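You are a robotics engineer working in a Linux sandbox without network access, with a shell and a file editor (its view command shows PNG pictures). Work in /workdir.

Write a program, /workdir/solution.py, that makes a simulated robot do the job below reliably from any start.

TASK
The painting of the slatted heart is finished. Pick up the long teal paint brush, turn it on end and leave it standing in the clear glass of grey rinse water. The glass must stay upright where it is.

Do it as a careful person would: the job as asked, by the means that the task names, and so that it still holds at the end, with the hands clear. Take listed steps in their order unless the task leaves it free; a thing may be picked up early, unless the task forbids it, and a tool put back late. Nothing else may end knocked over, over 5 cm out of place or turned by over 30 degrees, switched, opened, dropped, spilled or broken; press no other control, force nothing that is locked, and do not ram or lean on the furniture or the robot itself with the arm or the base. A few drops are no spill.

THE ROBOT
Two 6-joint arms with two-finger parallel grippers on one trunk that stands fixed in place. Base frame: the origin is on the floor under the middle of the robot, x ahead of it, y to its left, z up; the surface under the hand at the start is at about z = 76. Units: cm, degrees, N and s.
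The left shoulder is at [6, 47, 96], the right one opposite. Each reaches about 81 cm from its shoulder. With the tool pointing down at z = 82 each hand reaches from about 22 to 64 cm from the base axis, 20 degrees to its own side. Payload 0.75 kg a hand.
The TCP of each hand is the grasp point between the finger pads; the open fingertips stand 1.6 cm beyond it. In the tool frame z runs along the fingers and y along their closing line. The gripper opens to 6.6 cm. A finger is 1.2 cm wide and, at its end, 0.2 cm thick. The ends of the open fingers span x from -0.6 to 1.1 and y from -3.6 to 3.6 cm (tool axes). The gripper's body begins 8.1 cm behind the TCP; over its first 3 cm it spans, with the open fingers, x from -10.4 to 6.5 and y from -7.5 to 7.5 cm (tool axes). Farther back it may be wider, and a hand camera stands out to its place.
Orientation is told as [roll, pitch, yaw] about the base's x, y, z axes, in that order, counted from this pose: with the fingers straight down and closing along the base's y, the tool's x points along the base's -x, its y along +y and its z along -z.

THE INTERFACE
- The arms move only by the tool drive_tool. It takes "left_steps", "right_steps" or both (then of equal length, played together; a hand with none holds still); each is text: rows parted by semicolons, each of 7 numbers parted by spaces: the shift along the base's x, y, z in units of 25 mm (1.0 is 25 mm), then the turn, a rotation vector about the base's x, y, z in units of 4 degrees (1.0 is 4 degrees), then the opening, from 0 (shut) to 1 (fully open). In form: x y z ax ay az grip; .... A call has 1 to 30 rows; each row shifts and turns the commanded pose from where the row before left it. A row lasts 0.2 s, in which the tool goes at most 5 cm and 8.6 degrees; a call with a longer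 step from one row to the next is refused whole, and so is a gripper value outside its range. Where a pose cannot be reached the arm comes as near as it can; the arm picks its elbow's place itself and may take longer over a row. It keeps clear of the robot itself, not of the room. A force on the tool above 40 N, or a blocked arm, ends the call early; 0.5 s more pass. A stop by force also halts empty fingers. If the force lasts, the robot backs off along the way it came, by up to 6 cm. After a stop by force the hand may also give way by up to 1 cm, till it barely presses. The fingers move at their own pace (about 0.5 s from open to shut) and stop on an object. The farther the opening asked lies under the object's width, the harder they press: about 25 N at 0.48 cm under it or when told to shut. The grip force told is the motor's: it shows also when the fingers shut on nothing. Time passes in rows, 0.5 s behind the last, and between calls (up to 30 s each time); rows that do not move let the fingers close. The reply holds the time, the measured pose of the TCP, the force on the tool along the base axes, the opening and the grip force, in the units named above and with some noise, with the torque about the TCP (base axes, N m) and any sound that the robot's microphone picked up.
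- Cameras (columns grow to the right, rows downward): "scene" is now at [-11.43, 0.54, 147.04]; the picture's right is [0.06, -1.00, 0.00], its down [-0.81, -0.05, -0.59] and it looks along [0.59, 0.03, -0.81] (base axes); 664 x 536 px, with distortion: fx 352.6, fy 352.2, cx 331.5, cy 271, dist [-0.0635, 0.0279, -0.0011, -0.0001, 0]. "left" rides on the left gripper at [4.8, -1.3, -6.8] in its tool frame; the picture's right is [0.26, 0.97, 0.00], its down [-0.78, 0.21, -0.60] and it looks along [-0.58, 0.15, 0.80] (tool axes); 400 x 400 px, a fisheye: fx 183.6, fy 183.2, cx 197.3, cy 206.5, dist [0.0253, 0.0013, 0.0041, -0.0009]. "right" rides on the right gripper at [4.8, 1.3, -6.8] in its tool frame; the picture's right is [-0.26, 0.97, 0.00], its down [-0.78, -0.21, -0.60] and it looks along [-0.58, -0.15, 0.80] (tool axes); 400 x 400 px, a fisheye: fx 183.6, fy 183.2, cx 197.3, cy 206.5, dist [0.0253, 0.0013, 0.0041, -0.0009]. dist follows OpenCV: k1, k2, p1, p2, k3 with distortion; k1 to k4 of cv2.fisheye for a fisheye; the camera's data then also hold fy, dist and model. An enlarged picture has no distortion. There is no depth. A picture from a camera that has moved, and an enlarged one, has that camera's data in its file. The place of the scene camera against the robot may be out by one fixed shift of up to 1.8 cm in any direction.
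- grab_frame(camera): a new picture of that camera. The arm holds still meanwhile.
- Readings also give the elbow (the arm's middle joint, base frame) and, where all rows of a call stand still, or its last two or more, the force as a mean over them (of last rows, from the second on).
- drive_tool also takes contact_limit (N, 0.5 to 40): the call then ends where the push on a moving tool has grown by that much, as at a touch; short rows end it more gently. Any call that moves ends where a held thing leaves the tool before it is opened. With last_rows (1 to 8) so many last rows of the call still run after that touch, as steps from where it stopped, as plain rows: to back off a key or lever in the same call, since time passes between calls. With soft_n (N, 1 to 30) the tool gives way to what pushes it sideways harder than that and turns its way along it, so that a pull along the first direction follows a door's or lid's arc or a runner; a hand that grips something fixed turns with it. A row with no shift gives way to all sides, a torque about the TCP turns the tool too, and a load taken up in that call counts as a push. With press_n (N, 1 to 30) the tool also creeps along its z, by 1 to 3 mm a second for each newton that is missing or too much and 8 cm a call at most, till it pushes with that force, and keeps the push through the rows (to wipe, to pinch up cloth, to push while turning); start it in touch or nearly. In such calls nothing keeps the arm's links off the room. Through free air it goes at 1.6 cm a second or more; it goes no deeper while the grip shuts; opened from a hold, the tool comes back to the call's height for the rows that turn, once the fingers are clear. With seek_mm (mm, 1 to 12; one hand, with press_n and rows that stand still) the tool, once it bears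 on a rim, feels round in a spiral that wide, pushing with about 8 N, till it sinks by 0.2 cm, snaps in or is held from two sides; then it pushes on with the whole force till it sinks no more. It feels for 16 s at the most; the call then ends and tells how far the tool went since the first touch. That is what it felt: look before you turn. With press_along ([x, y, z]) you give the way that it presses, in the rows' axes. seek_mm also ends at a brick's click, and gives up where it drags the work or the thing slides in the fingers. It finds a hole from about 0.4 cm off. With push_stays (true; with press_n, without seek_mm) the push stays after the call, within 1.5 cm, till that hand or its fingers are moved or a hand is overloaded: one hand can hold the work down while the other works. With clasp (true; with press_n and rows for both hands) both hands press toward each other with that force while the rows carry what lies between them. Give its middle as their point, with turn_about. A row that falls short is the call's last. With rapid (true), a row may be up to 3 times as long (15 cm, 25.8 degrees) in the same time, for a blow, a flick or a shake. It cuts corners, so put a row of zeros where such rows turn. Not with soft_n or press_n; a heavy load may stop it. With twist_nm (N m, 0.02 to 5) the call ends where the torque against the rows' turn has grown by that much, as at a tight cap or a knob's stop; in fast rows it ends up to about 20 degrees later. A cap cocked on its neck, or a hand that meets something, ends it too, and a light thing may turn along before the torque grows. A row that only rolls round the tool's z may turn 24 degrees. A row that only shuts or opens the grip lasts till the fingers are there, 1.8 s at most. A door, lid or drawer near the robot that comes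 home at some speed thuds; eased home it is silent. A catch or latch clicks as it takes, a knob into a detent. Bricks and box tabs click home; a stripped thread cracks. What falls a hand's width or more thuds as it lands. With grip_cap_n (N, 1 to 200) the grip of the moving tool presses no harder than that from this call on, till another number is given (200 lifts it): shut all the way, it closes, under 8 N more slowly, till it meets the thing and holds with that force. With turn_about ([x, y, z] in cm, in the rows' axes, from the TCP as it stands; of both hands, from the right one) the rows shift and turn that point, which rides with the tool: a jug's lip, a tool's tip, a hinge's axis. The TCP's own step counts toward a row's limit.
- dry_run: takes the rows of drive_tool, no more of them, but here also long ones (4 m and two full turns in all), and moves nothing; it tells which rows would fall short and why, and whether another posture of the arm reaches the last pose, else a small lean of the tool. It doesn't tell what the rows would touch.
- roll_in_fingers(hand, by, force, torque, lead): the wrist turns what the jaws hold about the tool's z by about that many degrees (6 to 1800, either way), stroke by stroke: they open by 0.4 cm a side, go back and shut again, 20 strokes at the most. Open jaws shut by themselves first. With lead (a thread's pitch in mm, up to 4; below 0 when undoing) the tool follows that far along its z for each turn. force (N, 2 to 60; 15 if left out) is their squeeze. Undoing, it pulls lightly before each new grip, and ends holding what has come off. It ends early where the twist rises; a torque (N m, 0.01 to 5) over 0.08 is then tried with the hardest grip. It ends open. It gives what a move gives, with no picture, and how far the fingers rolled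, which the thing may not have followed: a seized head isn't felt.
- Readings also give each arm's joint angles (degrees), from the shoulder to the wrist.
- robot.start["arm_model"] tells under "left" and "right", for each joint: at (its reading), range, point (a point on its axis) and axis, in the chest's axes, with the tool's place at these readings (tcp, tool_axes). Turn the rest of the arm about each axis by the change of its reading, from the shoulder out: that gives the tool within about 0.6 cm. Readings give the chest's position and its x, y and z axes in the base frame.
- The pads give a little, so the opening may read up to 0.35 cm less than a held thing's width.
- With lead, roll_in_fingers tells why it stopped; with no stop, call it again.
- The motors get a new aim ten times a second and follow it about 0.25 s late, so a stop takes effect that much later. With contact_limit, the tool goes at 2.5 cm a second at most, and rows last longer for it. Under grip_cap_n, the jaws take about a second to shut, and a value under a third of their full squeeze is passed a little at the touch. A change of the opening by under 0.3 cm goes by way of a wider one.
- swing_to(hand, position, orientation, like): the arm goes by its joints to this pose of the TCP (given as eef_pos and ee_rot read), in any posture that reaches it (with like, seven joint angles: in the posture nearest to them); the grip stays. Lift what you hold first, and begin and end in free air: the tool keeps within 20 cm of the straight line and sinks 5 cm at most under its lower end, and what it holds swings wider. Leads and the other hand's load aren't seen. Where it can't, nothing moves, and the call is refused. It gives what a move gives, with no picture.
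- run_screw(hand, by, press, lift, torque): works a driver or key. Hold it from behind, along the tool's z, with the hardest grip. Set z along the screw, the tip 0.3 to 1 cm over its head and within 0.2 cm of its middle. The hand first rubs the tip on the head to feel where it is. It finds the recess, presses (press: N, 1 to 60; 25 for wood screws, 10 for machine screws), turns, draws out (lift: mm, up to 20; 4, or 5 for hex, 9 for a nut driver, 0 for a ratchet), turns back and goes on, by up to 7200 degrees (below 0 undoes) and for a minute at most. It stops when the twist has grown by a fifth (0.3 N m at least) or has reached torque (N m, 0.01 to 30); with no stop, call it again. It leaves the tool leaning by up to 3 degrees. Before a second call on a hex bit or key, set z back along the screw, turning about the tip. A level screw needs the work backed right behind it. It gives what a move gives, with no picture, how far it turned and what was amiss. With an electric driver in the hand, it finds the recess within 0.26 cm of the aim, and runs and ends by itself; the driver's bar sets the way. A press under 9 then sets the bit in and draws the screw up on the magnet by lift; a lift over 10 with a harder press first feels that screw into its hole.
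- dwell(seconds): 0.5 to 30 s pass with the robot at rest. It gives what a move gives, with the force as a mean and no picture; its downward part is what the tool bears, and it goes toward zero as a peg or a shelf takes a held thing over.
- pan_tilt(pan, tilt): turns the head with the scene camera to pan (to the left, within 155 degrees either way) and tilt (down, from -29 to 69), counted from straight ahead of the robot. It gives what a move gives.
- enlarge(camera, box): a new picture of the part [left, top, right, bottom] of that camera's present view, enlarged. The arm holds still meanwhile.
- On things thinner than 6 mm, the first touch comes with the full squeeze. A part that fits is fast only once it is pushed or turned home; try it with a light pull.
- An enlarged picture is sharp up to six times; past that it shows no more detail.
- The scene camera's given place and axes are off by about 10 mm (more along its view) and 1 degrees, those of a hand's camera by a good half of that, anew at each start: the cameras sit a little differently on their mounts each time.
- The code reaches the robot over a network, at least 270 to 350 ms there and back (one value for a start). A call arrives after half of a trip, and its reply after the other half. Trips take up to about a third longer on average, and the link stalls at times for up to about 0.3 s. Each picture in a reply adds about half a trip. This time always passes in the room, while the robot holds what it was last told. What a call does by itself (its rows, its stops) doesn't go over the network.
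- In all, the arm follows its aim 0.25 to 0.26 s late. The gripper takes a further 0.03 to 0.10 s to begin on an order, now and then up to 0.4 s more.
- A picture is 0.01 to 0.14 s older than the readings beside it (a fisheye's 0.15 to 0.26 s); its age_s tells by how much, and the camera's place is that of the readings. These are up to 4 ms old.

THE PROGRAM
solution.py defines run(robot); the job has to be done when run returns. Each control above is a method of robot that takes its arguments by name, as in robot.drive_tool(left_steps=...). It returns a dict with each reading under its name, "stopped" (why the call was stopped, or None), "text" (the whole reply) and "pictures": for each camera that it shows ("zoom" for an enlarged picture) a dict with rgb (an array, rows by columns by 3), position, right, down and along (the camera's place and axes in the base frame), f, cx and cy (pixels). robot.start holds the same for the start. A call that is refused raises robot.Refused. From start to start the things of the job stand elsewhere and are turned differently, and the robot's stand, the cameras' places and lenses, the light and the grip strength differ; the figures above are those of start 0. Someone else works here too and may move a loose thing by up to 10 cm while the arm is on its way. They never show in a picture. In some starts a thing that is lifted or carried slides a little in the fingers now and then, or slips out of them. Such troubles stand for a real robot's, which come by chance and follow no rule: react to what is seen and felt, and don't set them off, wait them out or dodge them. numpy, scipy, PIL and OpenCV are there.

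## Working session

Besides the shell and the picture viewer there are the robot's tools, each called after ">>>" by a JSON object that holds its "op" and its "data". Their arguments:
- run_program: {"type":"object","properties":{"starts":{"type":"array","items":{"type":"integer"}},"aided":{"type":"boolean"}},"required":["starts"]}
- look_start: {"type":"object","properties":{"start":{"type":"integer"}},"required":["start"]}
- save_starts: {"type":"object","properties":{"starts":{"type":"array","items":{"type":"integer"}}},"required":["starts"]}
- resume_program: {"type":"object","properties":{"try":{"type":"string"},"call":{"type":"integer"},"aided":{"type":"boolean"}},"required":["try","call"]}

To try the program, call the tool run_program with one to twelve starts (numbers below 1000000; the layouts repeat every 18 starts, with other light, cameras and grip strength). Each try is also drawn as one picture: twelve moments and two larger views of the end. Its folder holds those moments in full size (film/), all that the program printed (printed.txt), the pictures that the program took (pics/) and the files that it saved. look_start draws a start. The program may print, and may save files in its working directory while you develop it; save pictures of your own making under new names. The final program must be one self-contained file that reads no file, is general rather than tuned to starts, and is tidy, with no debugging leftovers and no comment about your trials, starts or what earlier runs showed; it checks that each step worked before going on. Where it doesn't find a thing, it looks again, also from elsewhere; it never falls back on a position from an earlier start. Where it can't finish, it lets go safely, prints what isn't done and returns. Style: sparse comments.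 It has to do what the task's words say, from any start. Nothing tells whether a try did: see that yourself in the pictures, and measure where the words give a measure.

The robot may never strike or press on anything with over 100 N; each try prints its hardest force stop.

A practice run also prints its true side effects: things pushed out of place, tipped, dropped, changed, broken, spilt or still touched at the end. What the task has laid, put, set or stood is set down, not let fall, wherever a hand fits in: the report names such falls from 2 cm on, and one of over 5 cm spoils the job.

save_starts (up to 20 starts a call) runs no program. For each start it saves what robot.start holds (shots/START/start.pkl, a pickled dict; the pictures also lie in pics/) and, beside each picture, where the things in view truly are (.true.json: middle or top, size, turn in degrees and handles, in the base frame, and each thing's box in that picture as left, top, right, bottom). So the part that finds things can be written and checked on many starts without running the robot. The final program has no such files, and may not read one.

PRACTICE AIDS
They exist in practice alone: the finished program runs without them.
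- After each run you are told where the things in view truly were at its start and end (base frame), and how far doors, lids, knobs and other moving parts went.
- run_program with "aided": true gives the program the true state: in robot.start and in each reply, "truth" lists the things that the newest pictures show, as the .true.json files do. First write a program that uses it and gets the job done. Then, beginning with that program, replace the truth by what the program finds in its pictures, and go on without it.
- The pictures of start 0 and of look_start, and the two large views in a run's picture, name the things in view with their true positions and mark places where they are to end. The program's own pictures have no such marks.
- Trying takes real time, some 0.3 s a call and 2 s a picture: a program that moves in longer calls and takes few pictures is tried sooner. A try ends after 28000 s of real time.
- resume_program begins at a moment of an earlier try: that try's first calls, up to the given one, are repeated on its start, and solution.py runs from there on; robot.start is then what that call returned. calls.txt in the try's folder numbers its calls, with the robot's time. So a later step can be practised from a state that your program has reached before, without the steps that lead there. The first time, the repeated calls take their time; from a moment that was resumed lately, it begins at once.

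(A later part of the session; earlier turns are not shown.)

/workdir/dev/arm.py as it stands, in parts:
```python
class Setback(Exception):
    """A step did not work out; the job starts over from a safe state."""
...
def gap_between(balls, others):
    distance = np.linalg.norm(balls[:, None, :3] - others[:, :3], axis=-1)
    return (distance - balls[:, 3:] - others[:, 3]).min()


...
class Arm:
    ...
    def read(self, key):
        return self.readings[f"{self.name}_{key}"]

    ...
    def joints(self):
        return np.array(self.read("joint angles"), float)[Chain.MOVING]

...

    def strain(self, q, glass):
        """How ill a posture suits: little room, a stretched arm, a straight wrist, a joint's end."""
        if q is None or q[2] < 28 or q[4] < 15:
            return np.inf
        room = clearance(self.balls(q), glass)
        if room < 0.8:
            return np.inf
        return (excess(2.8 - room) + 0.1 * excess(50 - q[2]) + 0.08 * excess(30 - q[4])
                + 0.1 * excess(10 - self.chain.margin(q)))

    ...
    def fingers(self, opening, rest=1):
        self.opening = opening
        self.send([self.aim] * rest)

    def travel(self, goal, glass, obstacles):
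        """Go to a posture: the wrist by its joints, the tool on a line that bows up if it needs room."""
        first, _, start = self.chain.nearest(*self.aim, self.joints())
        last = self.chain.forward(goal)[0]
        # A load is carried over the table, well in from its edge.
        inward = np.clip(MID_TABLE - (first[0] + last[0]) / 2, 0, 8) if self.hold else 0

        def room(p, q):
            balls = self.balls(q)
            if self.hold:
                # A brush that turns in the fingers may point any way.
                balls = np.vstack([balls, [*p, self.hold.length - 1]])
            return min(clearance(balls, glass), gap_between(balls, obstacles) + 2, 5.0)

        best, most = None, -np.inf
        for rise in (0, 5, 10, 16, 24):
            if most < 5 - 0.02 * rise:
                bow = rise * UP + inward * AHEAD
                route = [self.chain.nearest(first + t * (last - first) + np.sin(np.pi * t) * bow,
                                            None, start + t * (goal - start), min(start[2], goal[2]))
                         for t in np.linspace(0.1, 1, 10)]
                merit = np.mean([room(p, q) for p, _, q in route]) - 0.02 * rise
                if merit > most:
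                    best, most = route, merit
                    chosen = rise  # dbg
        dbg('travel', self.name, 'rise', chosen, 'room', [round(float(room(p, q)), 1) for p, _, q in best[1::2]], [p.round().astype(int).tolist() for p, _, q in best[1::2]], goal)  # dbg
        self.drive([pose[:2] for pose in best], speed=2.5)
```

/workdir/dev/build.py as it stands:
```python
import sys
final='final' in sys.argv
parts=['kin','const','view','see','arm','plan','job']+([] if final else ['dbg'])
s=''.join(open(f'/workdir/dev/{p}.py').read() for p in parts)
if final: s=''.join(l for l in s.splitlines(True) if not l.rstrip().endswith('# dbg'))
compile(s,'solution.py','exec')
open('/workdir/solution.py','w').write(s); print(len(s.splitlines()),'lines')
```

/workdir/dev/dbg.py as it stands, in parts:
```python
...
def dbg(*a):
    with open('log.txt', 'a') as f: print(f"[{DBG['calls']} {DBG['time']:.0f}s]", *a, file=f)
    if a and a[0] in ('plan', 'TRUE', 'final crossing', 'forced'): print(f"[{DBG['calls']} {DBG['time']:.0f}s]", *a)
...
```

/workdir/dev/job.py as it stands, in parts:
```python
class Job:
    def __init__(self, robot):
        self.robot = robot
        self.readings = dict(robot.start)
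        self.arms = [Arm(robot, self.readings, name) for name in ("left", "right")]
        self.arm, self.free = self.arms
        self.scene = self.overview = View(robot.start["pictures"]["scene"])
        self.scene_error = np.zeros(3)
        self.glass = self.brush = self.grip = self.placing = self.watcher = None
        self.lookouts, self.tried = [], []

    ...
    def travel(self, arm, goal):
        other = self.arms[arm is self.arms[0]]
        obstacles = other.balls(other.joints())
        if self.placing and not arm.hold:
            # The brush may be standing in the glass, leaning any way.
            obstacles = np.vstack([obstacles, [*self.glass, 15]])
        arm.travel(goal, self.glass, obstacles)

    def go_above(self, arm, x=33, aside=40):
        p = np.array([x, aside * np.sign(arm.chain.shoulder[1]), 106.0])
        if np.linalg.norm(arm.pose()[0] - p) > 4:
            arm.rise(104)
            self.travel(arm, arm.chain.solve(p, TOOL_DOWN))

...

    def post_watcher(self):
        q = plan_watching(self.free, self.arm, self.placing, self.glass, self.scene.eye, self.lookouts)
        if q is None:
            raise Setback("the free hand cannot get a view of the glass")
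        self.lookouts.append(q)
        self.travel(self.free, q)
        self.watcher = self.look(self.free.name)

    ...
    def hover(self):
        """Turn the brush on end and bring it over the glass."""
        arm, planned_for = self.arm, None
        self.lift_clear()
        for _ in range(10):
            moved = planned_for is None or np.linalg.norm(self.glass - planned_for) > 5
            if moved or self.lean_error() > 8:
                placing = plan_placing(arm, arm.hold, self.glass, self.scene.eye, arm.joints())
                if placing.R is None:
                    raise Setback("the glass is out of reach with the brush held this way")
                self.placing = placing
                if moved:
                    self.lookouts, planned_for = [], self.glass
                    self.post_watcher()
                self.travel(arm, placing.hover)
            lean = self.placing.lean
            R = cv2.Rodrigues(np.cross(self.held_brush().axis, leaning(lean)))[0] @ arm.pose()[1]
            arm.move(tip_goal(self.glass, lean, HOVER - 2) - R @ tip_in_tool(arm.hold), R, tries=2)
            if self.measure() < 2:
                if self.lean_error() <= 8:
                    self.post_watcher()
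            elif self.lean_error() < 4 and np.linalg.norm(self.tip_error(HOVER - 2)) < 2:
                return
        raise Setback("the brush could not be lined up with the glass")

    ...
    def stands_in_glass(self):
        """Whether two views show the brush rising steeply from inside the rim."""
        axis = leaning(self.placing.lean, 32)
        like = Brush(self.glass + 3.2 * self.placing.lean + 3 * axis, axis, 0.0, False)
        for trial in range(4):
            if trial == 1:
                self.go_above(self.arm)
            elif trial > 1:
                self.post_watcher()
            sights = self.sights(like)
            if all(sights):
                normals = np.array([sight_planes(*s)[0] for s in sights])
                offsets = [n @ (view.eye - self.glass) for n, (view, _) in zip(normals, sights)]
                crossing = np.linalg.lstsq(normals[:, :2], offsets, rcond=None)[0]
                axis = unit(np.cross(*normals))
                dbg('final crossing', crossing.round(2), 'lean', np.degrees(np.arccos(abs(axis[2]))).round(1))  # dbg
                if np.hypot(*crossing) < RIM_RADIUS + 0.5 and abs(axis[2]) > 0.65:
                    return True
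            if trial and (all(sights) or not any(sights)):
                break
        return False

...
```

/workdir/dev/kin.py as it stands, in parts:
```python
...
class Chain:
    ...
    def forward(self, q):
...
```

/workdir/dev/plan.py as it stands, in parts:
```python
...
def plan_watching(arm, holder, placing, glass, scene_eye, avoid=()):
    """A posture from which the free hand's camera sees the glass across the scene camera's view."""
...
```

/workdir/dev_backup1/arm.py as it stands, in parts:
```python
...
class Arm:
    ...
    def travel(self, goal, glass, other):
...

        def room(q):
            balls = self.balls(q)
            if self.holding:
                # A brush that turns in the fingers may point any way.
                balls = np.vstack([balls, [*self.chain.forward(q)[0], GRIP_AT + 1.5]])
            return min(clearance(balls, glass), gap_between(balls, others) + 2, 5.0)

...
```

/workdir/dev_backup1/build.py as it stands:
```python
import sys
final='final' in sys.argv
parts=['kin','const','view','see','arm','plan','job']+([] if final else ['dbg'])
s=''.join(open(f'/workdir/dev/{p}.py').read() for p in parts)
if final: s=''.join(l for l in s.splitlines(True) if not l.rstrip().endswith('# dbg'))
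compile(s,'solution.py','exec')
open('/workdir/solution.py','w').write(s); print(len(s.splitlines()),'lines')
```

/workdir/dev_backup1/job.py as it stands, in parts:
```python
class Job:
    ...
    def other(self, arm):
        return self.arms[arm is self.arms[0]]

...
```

```bash
cd /workdir/dev; python3 - <<'E'
import re
s=open('arm.py').read()
s=s.replace('''    def strain(self, q, glass):''','''    def bulk(self, q):
        """The arm's spheres, and one for a held brush, which may turn any way in the fingers."""
        if not self.hold:
            return self.balls(q)
        return np.vstack([self.balls(q), [*self.chain.forward(q)[0], self.hold.length - 1]])

    def passing_gap(self, goal, obstacles):
        return min(gap_between(self.bulk(q), obstacles) for q in np.linspace(self.joints(), goal, 8))

    def strain(self, q, glass):''')
s=s.replace('''        def room(p, q):
            balls = self.balls(q)
            if self.hold:
                # A brush that turns in the fingers may point any way.
                balls = np.vstack([balls, [*p, self.hold.length - 1]])
            return min''','''        def room(q):
            balls = self.bulk(q)
            return min''')
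s=s.replace("np.mean([room(p, q) for p, _, q in route])","np.mean([room(q) for _, _, q in route])")
s=s.replace("round(float(room(p, q)), 1)","round(float(room(q)), 1)")
open('arm.py','w').write(s)
s=open('job.py').read()
s=s.replace("self.lookouts, self.tried = [], []","self.failed_lookouts, self.failed_grips = [], []")
s=s.replace("self.tried","self.failed_grips")
s=s.replace('''        obstacles = other.balls(other.joints())''','''        obstacles = other.bulk(other.joints())''')
s=s.replace('''    def go_above(self''','''    def travel_in_turn(self, moves):
        """Move the arms one after the other, in the order that leaves them more room."""
        def room(order):
            (first, goal), (second, then) = order
            return min(first.passing_gap(goal, second.bulk(second.joints())),
                       second.passing_gap(then, first.bulk(goal)), 4.0)

        dbg('order', [round(float(room(o)), 1) for o in (moves, moves[::-1])])  # dbg
        for arm, goal in max(moves, moves[::-1], key=room):
            self.travel(arm, goal)

    def go_above(self''')
s=s.replace('''    def post_watcher(self):
        q = plan_watching(self.free, self.arm, self.placing, self.glass, self.scene.eye, self.lookouts)
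        if q is None:
            raise Setback("the free hand cannot get a view of the glass")
        self.lookouts.append(q)
        self.travel(self.free, q)
        self.watcher''','''    def post_watcher(self, holder_goal=None):
        """Take the free hand's camera to a new lookout."""
        failed = self.failed_lookouts
        failed.append(self.free.joints())
        q = plan_watching(self.free, self.arm, self.placing, self.glass, self.scene.eye, failed)
        if q is None:
            raise Setback("the free hand cannot get a view of the glass")
        failed.append(q)
        if holder_goal is None:
            self.travel(self.free, q)
        else:
            self.travel_in_turn([(self.free, q), (self.arm, holder_goal)])
        failed.pop()
        self.watcher''')
s=s.replace('''                if moved:
                    self.lookouts, planned_for = [], self.glass
                    self.post_watcher()
                self.travel(arm, placing.hover)
''','''                if moved:
                    planned_for = self.glass
                    self.post_watcher(placing.hover)
                else:
                    self.travel(arm, placing.hover)
''')
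s=s.replace('''        for trial in range(4):
            if trial == 1:''','''        for count in range(4):
            if count == 1:''').replace("elif trial > 1","elif count > 1").replace("if trial and (all","if count and (all")
open('job.py','w').write(s)
E
grep -n "lookouts\|trial" *.py; python3 build.py
```

```text
job.py:12:        self.failed_lookouts, self.failed_grips = [], []
job.py:228:        failed = self.failed_lookouts
1205 lines
```

>>> {"op": "run_program", "data": {"starts": [17,9], "aided": true}}

```text
start 17: the program ran to its end; ended at 174 s after 92 calls; force stops 0; side effects: none; picture: runs/026_start17/film.png
truly, at the start (base frame, cm): teal flat brush middle [31.7, -13.2, 76.4], turned 70.0 degrees; rinse glass middle [35.5, 29.5, 80.6], turned 82.0 degrees
truly, at the end (base frame, cm): teal flat brush middle [39.1, 31.7, 86.7], turned -149.0 degrees; rinse glass middle [35.5, 29.5, 80.6], turned 82.0 degrees; small wooden heart middle [52.9, 46.0, 76.3], turned -80.0 degrees; fine brush middle [59.9, 19.0, 76.4], turned -2.0 degrees; wide brush middle [61.0, 14.6, 76.5], turned 2.0 degrees; wooden star middle [59.3, 52.6, 76.3], turned -70.0 degrees; pine plaque middle [58.0, 32.0, 76.6], turned -90.0 degrees; wooden tag middle [66.0, 47.0, 76.3], turned -102.0 degrees
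[4 8s] plan ('left', Grip(pitch=-12, roll=-13, length=13), np.True_) 7.5
[4 8s] forced (Grip(pitch=0, roll=0, length=15.5), False)
Setback: the brush has to be laid down and gripped anew
[39 85s] plan ('left', Grip(pitch=0, roll=0, length=15.5), np.True_) 1.2
[86 164s] TRUE open centre [3.6 2.2] lean 35.9 tip at -2.8 [76.9, 96.5] tilt 127 yaw -149.0 [35.5, 29.5, 80.6] 0
[90 172s] TRUE back centre [3.6 2.2] lean 35.9 tip at -2.8 [76.9, 96.5] tilt 127 yaw -149.0 [35.5, 29.5, 80.6] 0
[92 172s] final crossing [2.57 1.54] lean 36.3
The brush stands in the glass.

start 9: the program ran to its end; ended at 93 s after 53 calls; force stops 0; side effects: none; picture: runs/026_start9/film.png
truly, at the start (base frame, cm): teal flat brush middle [34.3, 9.3, 76.4], turned -29.0 degrees; rinse glass middle [52.0, 31.6, 80.6], turned 101.0 degrees; small wooden heart middle [57.9, 51.0, 76.3], turned -80.0 degrees; pine plaque middle [63.0, 37.0, 76.6], turned -90.0 degrees
truly, at the end (base frame, cm): teal flat brush middle [56.5, 32.7, 87.3], turned -164.0 degrees; rinse glass middle [52.0, 31.6, 80.6], turned 101.0 degrees; small wooden heart middle [57.9, 51.0, 76.3], turned -80.0 degrees; pine plaque middle [63.0, 37.0, 76.6], turned -90.0 degrees; wooden star middle [64.3, 57.6, 76.3], turned -70.0 degrees; wooden tag middle [71.0, 52.0, 76.3], turned -102.0 degrees; sanding block middle [75.0, 35.0, 77.4], turned -85.0 degrees; fine brush middle [64.9, 24.1, 76.4], turned -2.0 degrees; paint-clogged sandpaper middle [78.5, 58.5, 76.0]; wide brush middle [66.0, 19.6, 76.5], turned 2.0 degrees; slatted wooden heart middle [72.9, -11.8, 76.4], turned 154.0 degrees
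[4 10s] plan ('left', Grip(pitch=0, roll=0, length=15.5), np.True_) 0.9
[47 83s] TRUE open centre [4.5 1.1] lean 32.5 tip at -1.8 [77.1, 97.5] tilt 86 yaw -164.0 [52.0, 31.6, 80.6] 0
[51 90s] TRUE back centre [4.5 1.1] lean 32.5 tip at -1.8 [77.1, 97.5] tilt 86 yaw -164.0 [52.0, 31.6, 80.6] 0
[53 90s] final crossing [2.9  0.66] lean 38.6
The brush stands in the glass.
```

View /workdir/runs/026_start17/film.png

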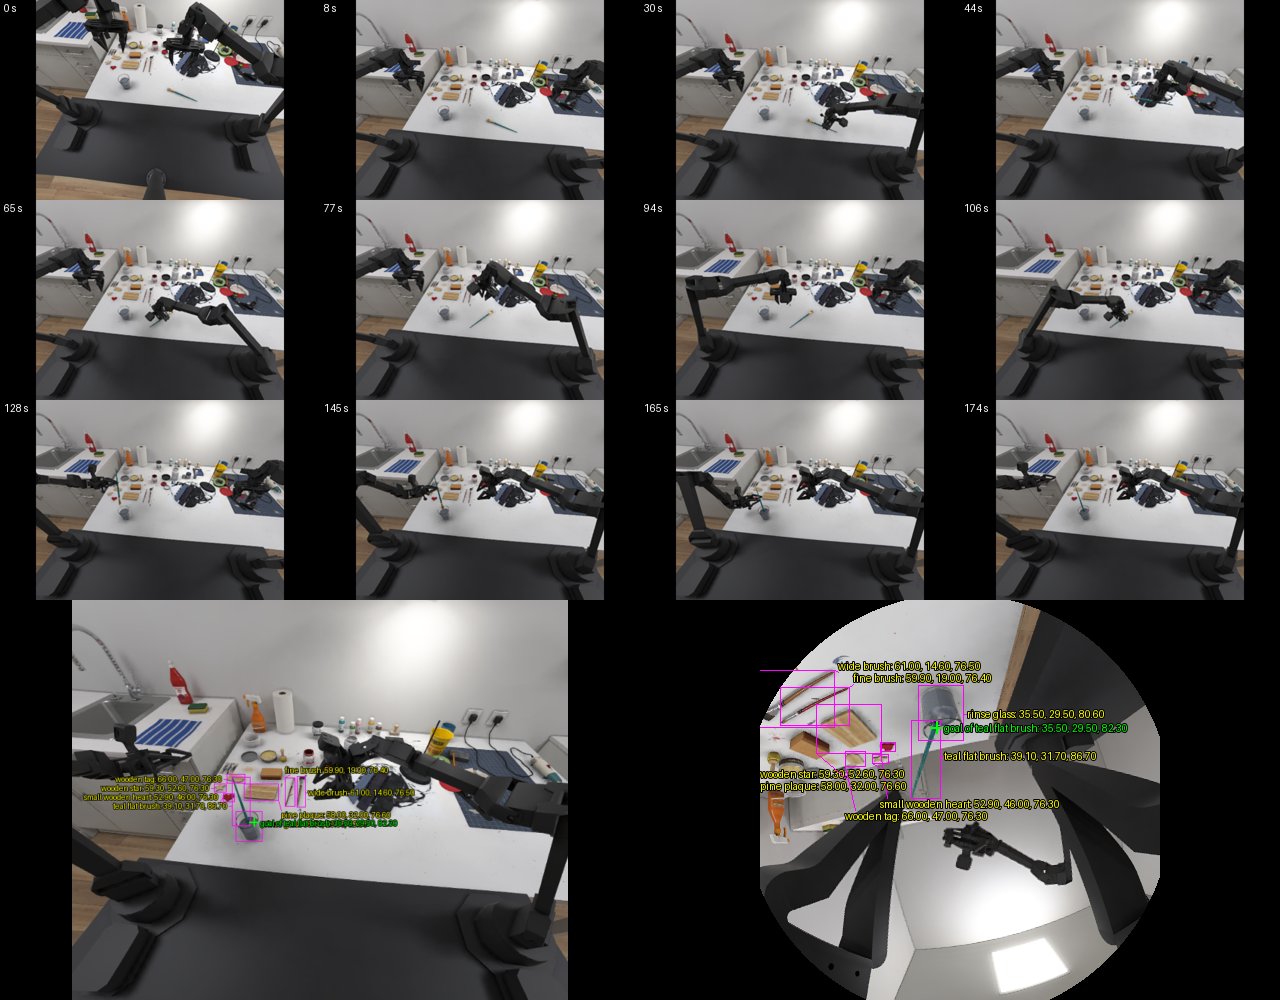

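```bash
cd /workdir; grep -h "order\|travel" runs/026_start17/log.txt runs/026_start9/log.txt | cut -c1-220; grep -n "hand look" runs/025_start6/log.txt | cut -c1-200
```

```text
[0 0s] travel left rise 0 room [5.0, 5.0, 5.0, 5.0, 5.0] [[29, 26, 113], [30, 29, 111], [31, 33, 109], [32, 36, 108], [33, 40, 106]] [ 14.56 -15.17 106.16   0.01  89.06  14.53]
[1 3s] travel right rise 0 room [5.0, 5.0, 5.0, 5.0, 5.0] [[29, -13, 109], [30, -20, 108], [31, -27, 107], [32, -33, 107], [33, -40, 106]] [ 14.52 -15.16 106.13   0.02  89.07  14.46]
[4 8s] travel right rise 0 room [5.0, 5.0, 5.0, 5.0, 5.0] [[32, -35, 103], [32, -30, 100], [31, -25, 97], [30, -20, 94], [29, -15, 92]] [ 54.28  12.63 101.62   0.02  65.71 165.99]
[23 44s] travel right rise 0 room [5.0, 5.0, 5.0, 5.0, 5.0] [[35, -14, 104], [38, -13, 102], [40, -11, 100], [43, -9, 98], [45, -8, 96]] [ 45.29  43.25  41.78  -0.07  93.41 -89.73]
[37 79s] travel right rise 0 room [5.0, 5.0, 5.0, 5.0, 5.0] [[34, -8, 105], [34, -16, 105], [34, -24, 105], [33, -32, 106], [33, -40, 106]] [ 14.52 -15.16 106.13   0.02  89.07  14.46]
[39 85s] travel left rise 0 room [5.0, 5.0, 5.0, 5.0, 5.0] [[34, 33, 103], [34, 26, 100], [34, 18, 97], [35, 11, 95], [35, 4, 92]] [  56.     35.9    64.01   -0.01   80.05 -164.13]
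[58 121s] order [-14.4, 4.0]
[58 121s] travel left rise 0 room [5.0, 5.0, 5.0, 5.0, 5.0] [[36, 10, 105], [38, 16, 105], [39, 21, 105], [40, 27, 105], [40, 32, 105]] [  -9.      2.61  129.98   94.01   85.59 -109.79]
[60 129s] travel right rise 0 room [5.0, 5.0, 5.0, 5.0, 5.0] [[34, -31, 105], [34, -22, 105], [35, -13, 104], [35, -5, 104], [36, 4, 103]] [ 48.8   27.28  67.98  41.4   58.76 -63.29]
[0 0s] travel left rise 0 room [5.0, 5.0, 5.0, 5.0, 5.0] [[35, 40, 110], [34, 40, 109], [34, 40, 108], [33, 40, 107], [33, 40, 106]] [ 14.56 -15.17 106.18   0.01  89.03  14.51]
[1 3s] travel right rise 0 room [5.0, 5.0, 5.0, 5.0, 5.0] [[30, -7, 104], [31, -15, 104], [32, -23, 105], [32, -32, 105], [33, -40, 106]] [ 14.52 -15.21 106.22   0.01  89.05  14.48]
[4 10s] travel left rise 0 room [5.0, 5.0, 5.0, 5.0, 5.0] [[33, 34, 103], [32, 28, 100], [32, 22, 97], [32, 16, 95], [31, 10, 92]] [  55.65   21.42   88.29   -0.03   70.25 -153.64]
[22 43s] order [-0.1, 4.0]
[22 43s] travel left rise 0 room [5.0, 5.0, 5.0, 5.0, 5.0] [[37, 17, 106], [42, 21, 105], [47, 26, 105], [52, 31, 105], [57, 36, 105]] [  -9.15   21.85  100.91  100.38   74.28 -101.23]
[23 50s] travel right rise 0 room [5.0, 5.0, 5.0, 5.0, 5.0] [[35, -32, 106], [38, -24, 106], [40, -16, 106], [42, -8, 106], [44, 0, 106]] [ 41.89  28.99  58.55  32.63  61.83 -48.82]
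9:[6 15s] hand look [ 34.17 -11.53  76.4 ] 58.7 score 21.0 True lateral 0.39 ([34.5, -11.9, 76.4], 57.0)
12:[9 18s] hand look [ 34.63 -11.37  76.4 ] 58.5 score 17.8 True lateral 0.31 ([34.5, -11.9, 76.4], 57.0)
19:[16 27s] hand look [40.07 -8.36 76.4 ] 56.5 score 7.2 False lateral 2.62 ([39.8, -9.0, 76.4], 55.0)
29:[23 45s] hand look [39.52 -8.56 76.4 ] 56.7 score 21.0 True lateral -0.54 ([39.8, -9.0, 76.4], 55.0)
32:[26 49s] hand look [39.98 -8.44 76.4 ] 56.6 score 17.8 True lateral 0.44 ([39.8, -9.0, 76.4], 55.0)
40:[34 59s] hand look [39.61 -9.13 76.4 ] 56.6 score 16.8 False lateral 0.02 ([39.8, -9.0, 76.4], 55.0)
```

```bash
cd /workdir/dev; sed -i 's/^FORCE = .*/FORCE = {}/' dbg.py; python3 build.py
```

```text
1205 lines
```

>>> {"op": "run_program", "data": {"starts": [18,19,20,21,22,23,24,25,26,27,28,35], "aided": true}}

```text
start 18: the program ran to its end; ended at 98 s after 60 calls; force stops 0; side effects: none; picture: runs/027_start18/film.png
truly, at the start (base frame, cm): teal flat brush middle [50.6, -24.2, 76.4], turned 92.0 degrees; rinse glass middle [45.7, 16.6, 80.6], turned -152.0 degrees
truly, at the end (base frame, cm): teal flat brush middle [50.0, 16.7, 86.7], turned 178.0 degrees; rinse glass middle [45.7, 16.6, 80.6], turned -152.0 degrees; small wooden heart middle [62.9, 36.0, 76.3], turned -80.0 degrees; wooden star middle [69.3, 42.6, 76.3], turned -70.0 degrees; pine plaque middle [68.0, 22.0, 76.6], turned -90.0 degrees; fine brush middle [69.9, 9.1, 76.4], turned -2.0 degrees; wooden tag middle [76.0, 37.0, 76.3], turned -102.0 degrees; wide brush middle [71.0, 4.6, 76.5], turned 2.0 degrees; sanding block middle [80.0, 20.0, 77.4], turned -85.0 degrees
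[4 8s] plan ('right', Grip(pitch=0, roll=0, length=15.5), np.True_) 1.5
[54 88s] TRUE open centre [4.3 0.1] lean 35.9 tip at -2.7 [76.9, 96.5] tilt 53 yaw 178.0 [45.7, 16.6, 80.6] 0
[58 96s] TRUE back centre [4.3 0.1] lean 35.9 tip at -2.7 [76.9, 96.5] tilt 53 yaw 178.0 [45.7, 16.6, 80.6] 0
[60 96s] final crossing [2.9  0.19] lean 36.8
The brush stands in the glass.

start 19: the program ran to its end; ended at 92 s after 60 calls; force stops 0; side effects: none; picture: runs/027_start19/film.png
truly, at the start (base frame, cm): teal flat brush middle [38.0, -10.4, 76.4], turned 139.0 degrees; rinse glass middle [41.2, 13.2, 80.6], turned -104.0 degrees
truly, at the end (base frame, cm): teal flat brush middle [45.6, 12.0, 87.3], turned 167.0 degrees; rinse glass middle [41.2, 13.2, 80.6], turned -104.0 degrees; small wooden heart middle [62.9, 36.0, 76.3], turned -80.0 degrees; fine brush middle [69.9, 9.1, 76.4], turned -2.0 degrees; pine plaque middle [68.0, 22.0, 76.6], turned -90.0 degrees; wooden star middle [69.3, 42.6, 76.3], turned -70.0 degrees; wide brush middle [71.0, 4.6, 76.5], turned 2.0 degrees
[4 8s] plan ('right', Grip(pitch=0, roll=0, length=15.5), np.True_) 1.1
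[54 83s] TRUE open centre [ 4.4 -1.2] lean 32.5 tip at -1.9 [77.1, 97.5] tilt 95 yaw 167.0 [41.2, 13.2, 80.6] 0
[58 90s] TRUE back centre [ 4.4 -1.2] lean 32.5 tip at -1.9 [77.1, 97.5] tilt 95 yaw 167.0 [41.2, 13.2, 80.6] 0
[60 90s] final crossing [ 2.92 -0.83] lean 37.5
The brush stands in the glass.

start 20: the program ran to its end; ended at 86 s after 54 calls; force stops 0; side effects: none; picture: runs/027_start20/film.png
truly, at the start (base frame, cm): teal flat brush middle [42.7, -15.9, 76.4], turned 4.0 degrees; rinse glass middle [40.0, 12.7, 80.6], turned 31.0 degrees
truly, at the end (base frame, cm): teal flat brush middle [44.5, 11.7, 87.3], turned 170.0 degrees; rinse glass middle [40.0, 12.7, 80.6], turned 31.0 degrees; small wooden heart middle [62.9, 46.0, 76.3], turned -80.0 degrees; pine plaque middle [68.0, 32.0, 76.6], turned -90.0 degrees
[4 8s] plan ('right', Grip(pitch=0, roll=0, length=15.5), np.True_) 0.7
[48 78s] TRUE open centre [ 4.5 -1. ] lean 33.0 tip at -1.9 [77.2, 97.5] tilt 92 yaw 170.0 [40.0, 12.7, 80.6] 0
[52 85s] TRUE back centre [ 4.5 -1. ] lean 33.0 tip at -1.9 [77.2, 97.5] tilt 92 yaw 170.0 [40.0, 12.7, 80.6] 0
[54 85s] final crossing [ 2.9  -0.69] lean 37.3
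The brush stands in the glass.

start 21: the program ran to its end; ended at 118 s after 78 calls; force stops 0; side effects: none; picture: runs/027_start21/film.png
truly, at the start (base frame, cm): teal flat brush middle [37.0, -18.8, 76.4], turned -116.0 degrees; rinse glass middle [40.3, 10.6, 80.6], turned 13.0 degrees; pine plaque middle [58.0, 22.0, 76.6], turned -90.0 degrees; fine brush middle [59.9, 9.0, 76.4], turned -2.0 degrees; small wooden heart middle [52.9, 36.0, 76.3], turned -80.0 degrees; wide brush middle [61.0, 4.6, 76.5], turned 2.0 degrees
truly, at the end (base frame, cm): teal flat brush middle [44.9, 10.6, 87.4], turned -180.0 degrees; rinse glass middle [40.3, 10.6, 80.6], turned 13.0 degrees; small wooden heart middle [52.9, 36.0, 76.3], turned -80.0 degrees; wide brush middle [61.0, 4.6, 76.5], turned 2.0 degrees; fine brush middle [59.9, 9.0, 76.4], turned -2.0 degrees; wooden star middle [59.3, 42.6, 76.3], turned -70.0 degrees; pine plaque middle [58.0, 22.0, 76.6], turned -90.0 degrees; wooden tag middle [66.0, 37.0, 76.3], turned -102.0 degrees; white paint lid middle [73.4, -10.3, 76.6], turned -90.0 degrees
[4 8s] plan ('right', Grip(pitch=0, roll=0, length=15.5), np.True_) 0.8
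Setback: the brush is not between the fingers
[24 38s] plan ('right', Grip(pitch=0, roll=0, length=15.5), np.True_) 0.7
[72 109s] TRUE open centre [4.6 0. ] lean 33.0 tip at -1.9 [77.2, 97.5] tilt 92 yaw -180.0 [40.3, 10.6, 80.6] 0
[76 116s] TRUE back centre [4.6 0. ] lean 33.0 tip at -1.9 [77.2, 97.5] tilt 92 yaw -180.0 [40.3, 10.6, 80.6] 0
[78 116s] final crossing [ 2.99 -0.03] lean 36.9
The brush stands in the glass.

start 22: the program ran to its end; ended at 91 s after 61 calls; force stops 0; side effects: none; picture: runs/027_start22/film.png
truly, at the start (base frame, cm): teal flat brush middle [32.5, -10.7, 76.4], turned -75.0 degrees; rinse glass middle [32.6, 19.9, 80.6], turned -139.0 degrees
truly, at the end (base frame, cm): teal flat brush middle [36.8, 19.1, 86.7], turned 172.0 degrees; rinse glass middle [32.6, 19.9, 80.6], turned -139.0 degrees; fine brush middle [59.9, 9.0, 76.4], turned -2.0 degrees; pine plaque middle [58.0, 22.0, 76.6], turned -90.0 degrees; wide brush middle [61.0, 4.6, 76.5], turned 2.0 degrees; small wooden heart middle [52.9, 36.0, 76.3], turned -80.0 degrees
[4 8s] plan ('right', Grip(pitch=0, roll=0, length=15.5), np.True_) 0.8
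[55 82s] TRUE open centre [ 4.2 -0.8] lean 35.9 tip at -2.7 [76.9, 96.5] tilt 128 yaw 172.0 [32.6, 19.9, 80.6] 0
[59 89s] TRUE back centre [ 4.2 -0.8] lean 35.9 tip at -2.7 [76.9, 96.5] tilt 128 yaw 172.0 [32.6, 19.9, 80.6] 0
[61 89s] final crossing [ 2.79 -0.58] lean 35.4
The brush stands in the glass.

start 23: the program ran to its end; ended at 93 s after 57 calls; force stops 0; side effects: none; picture: runs/027_start23/film.png
truly, at the start (base frame, cm): teal flat brush middle [33.8, -11.1, 76.4], turned -26.0 degrees; rinse glass middle [37.3, 8.2, 80.6], turned -134.0 degrees
truly, at the end (base frame, cm): teal flat brush middle [41.9, 8.8, 87.4], turned -173.0 degrees; rinse glass middle [37.3, 8.2, 80.6], turned -134.0 degrees; small wooden heart middle [57.9, 31.0, 76.3], turned -80.0 degrees; wooden star middle [64.3, 37.6, 76.3], turned -70.0 degrees; fine brush middle [64.9, 4.1, 76.4], turned -2.0 degrees; wide brush middle [66.0, -0.4, 76.5], turned 2.0 degrees; pine plaque middle [63.0, 17.0, 76.6], turned -90.0 degrees; wooden tag middle [71.0, 32.0, 76.3], turned -102.0 degrees
[4 8s] plan ('right', Grip(pitch=0, roll=0, length=15.5), np.True_) 0.6
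[51 83s] TRUE open centre [4.6 0.6] lean 33.0 tip at -1.9 [77.2, 97.5] tilt 90 yaw -173.0 [37.3, 8.2, 80.6] 0
[55 91s] TRUE back centre [4.6 0.6] lean 33.0 tip at -1.9 [77.2, 97.5] tilt 90 yaw -173.0 [37.3, 8.2, 80.6] 0
[57 91s] final crossing [2.9  0.35] lean 36.8
The brush stands in the glass.

start 24: the program ran to its end; ended at 92 s after 56 calls; force stops 0; side effects: none; picture: runs/027_start24/film.png
truly, at the start (base frame, cm): teal flat brush middle [34.5, -12.0, 76.4], turned 57.0 degrees; rinse glass middle [32.5, 8.2, 80.6], turned 22.0 degrees; pine plaque middle [63.0, 17.0, 76.6], turned -90.0 degrees; small wooden heart middle [57.9, 31.0, 76.3], turned -80.0 degrees; fine brush middle [64.9, 4.0, 76.4], turned -2.0 degrees
truly, at the end (base frame, cm): teal flat brush middle [36.9, 9.7, 87.3], turned -162.0 degrees; rinse glass middle [32.5, 8.2, 80.6], turned 22.0 degrees; fine brush middle [64.9, 4.0, 76.4], turned -2.0 degrees; wide brush middle [66.0, -0.4, 76.5], turned 2.0 degrees; pine plaque middle [63.0, 17.0, 76.6], turned -90.0 degrees; small wooden heart middle [57.9, 31.0, 76.3], turned -80.0 degrees
[4 8s] plan ('right', Grip(pitch=0, roll=0, length=15.5), np.True_) 1.5
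[50 83s] TRUE open centre [4.4 1.5] lean 32.5 tip at -1.8 [77.1, 97.5] tilt 82 yaw -162.0 [32.5, 8.2, 80.6] 0
[54 90s] TRUE back centre [4.4 1.5] lean 32.5 tip at -1.8 [77.1, 97.5] tilt 82 yaw -162.0 [32.5, 8.2, 80.6] 0
[56 90s] final crossing [2.81 0.92] lean 36.8
The brush stands in the glass.

start 25: the program ran to its end; ended at 92 s after 59 calls; force stops 0; side effects: none; picture: runs/027_start25/film.png
truly, at the start (base frame, cm): teal flat brush middle [32.0, -14.9, 76.4], turned -106.0 degrees; rinse glass middle [43.9, 12.9, 80.6], turned -98.0 degrees; pine plaque middle [63.0, 17.0, 76.6], turned -90.0 degrees; small wooden heart middle [57.9, 31.0, 76.3], turned -80.0 degrees; fine brush middle [64.9, 4.1, 76.4], turned -2.0 degrees
truly, at the end (base frame, cm): teal flat brush middle [48.1, 12.8, 86.7], turned 177.0 degrees; rinse glass middle [43.9, 12.9, 80.6], turned -98.0 degrees; small wooden heart middle [57.9, 31.0, 76.3], turned -80.0 degrees; wooden star middle [64.3, 37.6, 76.3], turned -70.0 degrees; pine plaque middle [63.0, 17.0, 76.6], turned -90.0 degrees; fine brush middle [64.9, 4.1, 76.4], turned -2.0 degrees; wide brush middle [66.0, -0.4, 76.5], turned 2.0 degrees; wooden tag middle [71.0, 32.0, 76.3], turned -102.0 degrees
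[4 8s] plan ('right', Grip(pitch=0, roll=0, length=15.5), np.True_) 0.9
[53 82s] TRUE open centre [ 4.2 -0.1] lean 35.9 tip at -2.8 [76.9, 96.5] tilt 53 yaw 177.0 [43.9, 12.9, 80.6] 0
[57 89s] TRUE back centre [ 4.2 -0.1] lean 35.9 tip at -2.8 [76.9, 96.5] tilt 53 yaw 177.0 [43.9, 12.9, 80.6] 0
[59 89s] final crossing [ 2.85 -0.06] lean 36.3
The brush stands in the glass.

start 26: the program ran to its end; ended at 108 s after 63 calls; force stops 0; side effects: none; picture: runs/027_start26/film.png
truly, at the start (base frame, cm): teal flat brush middle [32.9, -10.2, 76.4], turned -68.0 degrees; rinse glass middle [42.9, 8.5, 80.6], turned -65.0 degrees; fine brush middle [64.9, 14.1, 76.4], turned -2.0 degrees; pine plaque middle [63.0, 27.0, 76.6], turned -90.0 degrees; wide brush middle [66.0, 9.6, 76.5], turned 2.0 degrees
truly, at the end (base frame, cm): teal flat brush middle [46.8, 6.7, 86.9], turned 164.0 degrees; rinse glass middle [42.9, 8.5, 80.6], turned -65.0 degrees; small wooden heart middle [57.9, 41.0, 76.3], turned -80.0 degrees; pine plaque middle [63.0, 27.0, 76.6], turned -90.0 degrees; wide brush middle [66.0, 9.6, 76.5], turned 2.0 degrees; fine brush middle [64.9, 14.1, 76.4], turned -2.0 degrees; wooden star middle [64.3, 47.6, 76.3], turned -70.0 degrees; slatted wooden heart middle [72.9, -21.8, 76.4], turned 154.0 degrees; white paint lid middle [78.4, -5.3, 76.6], turned -90.0 degrees; wooden tag middle [71.0, 42.0, 76.3], turned -102.0 degrees
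[4 8s] plan ('right', Grip(pitch=0, roll=0, length=15.5), np.True_) 0.7
Setback: the brush is not where it was
[14 30s] plan ('right', Grip(pitch=0, roll=0, length=15.5), np.True_) 0.8
[57 99s] TRUE open centre [ 3.9 -1.8] lean 33.8 tip at -2.4 [76.9, 97.0] tilt 54 yaw 164.0 [42.9, 8.5, 80.6] 0
[61 106s] TRUE back centre [ 3.9 -1.8] lean 33.8 tip at -2.4 [76.9, 97.0] tilt 54 yaw 164.0 [42.9, 8.5, 80.6] 0
[63 106s] final crossing [ 2.49 -1.4 ] lean 35.1
The brush stands in the glass.

start 27: the program ran to its end; ended at 135 s after 71 calls; force stops 0; side effects: none; picture: runs/027_start27/film.png
truly, at the start (base frame, cm): teal flat brush middle [34.3, 9.3, 76.4], turned -29.0 degrees; rinse glass middle [52.0, 31.6, 80.6], turned 101.0 degrees; small wooden heart middle [57.9, 51.0, 76.3], turned -80.0 degrees; pine plaque middle [63.0, 37.0, 76.6], turned -90.0 degrees
truly, at the end (base frame, cm): teal flat brush middle [55.8, 33.6, 86.8], turned -148.0 degrees; rinse glass middle [52.0, 31.6, 80.6], turned 101.0 degrees; small wooden heart middle [57.9, 51.0, 76.3], turned -80.0 degrees; pine plaque middle [63.0, 37.0, 76.6], turned -90.0 degrees; wooden star middle [64.3, 57.6, 76.3], turned -70.0 degrees; wooden tag middle [71.0, 52.0, 76.3], turned -102.0 degrees; wide brush middle [66.0, 19.6, 76.5], turned 2.0 degrees; fine brush middle [64.9, 24.1, 76.4], turned -2.0 degrees; sanding block middle [75.0, 35.0, 77.4], turned -85.0 degrees; paint-clogged sandpaper middle [78.5, 58.5, 76.0]; slatted wooden heart middle [72.9, -11.8, 76.4], turned 154.0 degrees; white paint lid middle [78.4, 4.7, 76.6], turned -90.0 degrees
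[4 10s] plan ('left', Grip(pitch=0, roll=0, length=15.5), np.True_) 1.3
Setback: the brush is not where it was
[16 42s] plan ('left', Grip(pitch=0, roll=0, length=15.5), np.True_) 1.0
[65 125s] TRUE open centre [3.8 2. ] lean 35.5 tip at -2.7 [76.9, 96.6] tilt 127 yaw -148.0 [52.0, 31.6, 80.6] 0
[69 133s] TRUE back centre [3.8 2. ] lean 35.5 tip at -2.7 [76.9, 96.6] tilt 127 yaw -148.0 [52.0, 31.6, 80.6] 0
[71 133s] final crossing [2.88 1.43] lean 39.0
The brush stands in the glass.

start 28: the program ran to its end; ended at 136 s after 86 calls; force stops 0; side effects: none; picture: runs/027_start28/film.png
truly, at the start (base frame, cm): teal flat brush middle [46.2, -10.1, 76.4], turned 101.0 degrees; rinse glass middle [33.9, 7.8, 80.6], turned 82.0 degrees
truly, at the end (base frame, cm): teal flat brush middle [38.2, 9.4, 87.3], turned -160.0 degrees; rinse glass middle [33.9, 7.8, 80.6], turned 82.0 degrees; wide brush middle [66.0, 9.6, 76.5], turned 2.0 degrees; fine brush middle [64.9, 14.1, 76.4], turned -2.0 degrees; small wooden heart middle [57.9, 41.0, 76.3], turned -80.0 degrees; pine plaque middle [63.0, 27.0, 76.6], turned -90.0 degrees; white paint lid middle [78.4, -5.3, 76.6], turned -90.0 degrees; wooden star middle [64.3, 47.6, 76.3], turned -70.0 degrees
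[4 8s] plan ('right', Grip(pitch=0, roll=0, length=15.5), np.True_) 1.2
Setback: the brush is not where it was
[14 27s] plan ('right', Grip(pitch=0, roll=0, length=15.5), np.True_) 1.2
Setback: the brush slipped out of the fingers
[34 59s] plan ('right', Grip(pitch=0, roll=0, length=15.5), np.True_) 0.6
[80 127s] TRUE open centre [4.3 1.6] lean 32.1 tip at -1.8 [77.1, 97.6] tilt 97 yaw -160.0 [33.9, 7.8, 80.6] 0
[84 134s] TRUE back centre [4.3 1.6] lean 32.1 tip at -1.8 [77.1, 97.6] tilt 97 yaw -160.0 [33.9, 7.8, 80.6] 0
[86 134s] final crossing [2.68 1.07] lean 36.3
The brush stands in the glass.

start 35: the program ran to its end; ended at 160 s after 101 calls; force stops 0; side effects: none; picture: runs/027_start35/film.png
truly, at the start (base frame, cm): teal flat brush middle [31.7, -13.2, 76.4], turned 70.0 degrees; rinse glass middle [35.5, 29.5, 80.6], turned 82.0 degrees; pine plaque middle [58.0, 32.0, 76.6], turned -90.0 degrees; fine brush middle [59.9, 19.0, 76.4], turned -2.0 degrees; small wooden heart middle [52.9, 46.0, 76.3], turned -80.0 degrees
truly, at the end (base frame, cm): teal flat brush middle [36.4, 25.0, 87.3], turned 107.0 degrees; rinse glass middle [35.5, 29.5, 80.6], turned 82.0 degrees; fine brush middle [59.9, 19.0, 76.4], turned -2.0 degrees; small wooden heart middle [52.9, 46.0, 76.3], turned -80.0 degrees; wide brush middle [61.0, 14.6, 76.5], turned 2.0 degrees; pine plaque middle [58.0, 32.0, 76.6], turned -90.0 degrees
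[4 8s] plan ('right', Grip(pitch=0, roll=0, length=18), np.True_) 3.9
[95 150s] TRUE open centre [ 0.9 -4.5] lean 31.6 tip at -1.7 [77.0, 97.6] tilt 112 yaw 107.0 [35.5, 29.5, 80.6] 0
[99 158s] TRUE back centre [ 0.9 -4.5] lean 31.6 tip at -1.7 [77.0, 97.6] tilt 112 yaw 107.0 [35.5, 29.5, 80.6] 0
[101 158s] final crossing [ 0.27 -2.73] lean 34.6
The brush stands in the glass.
```

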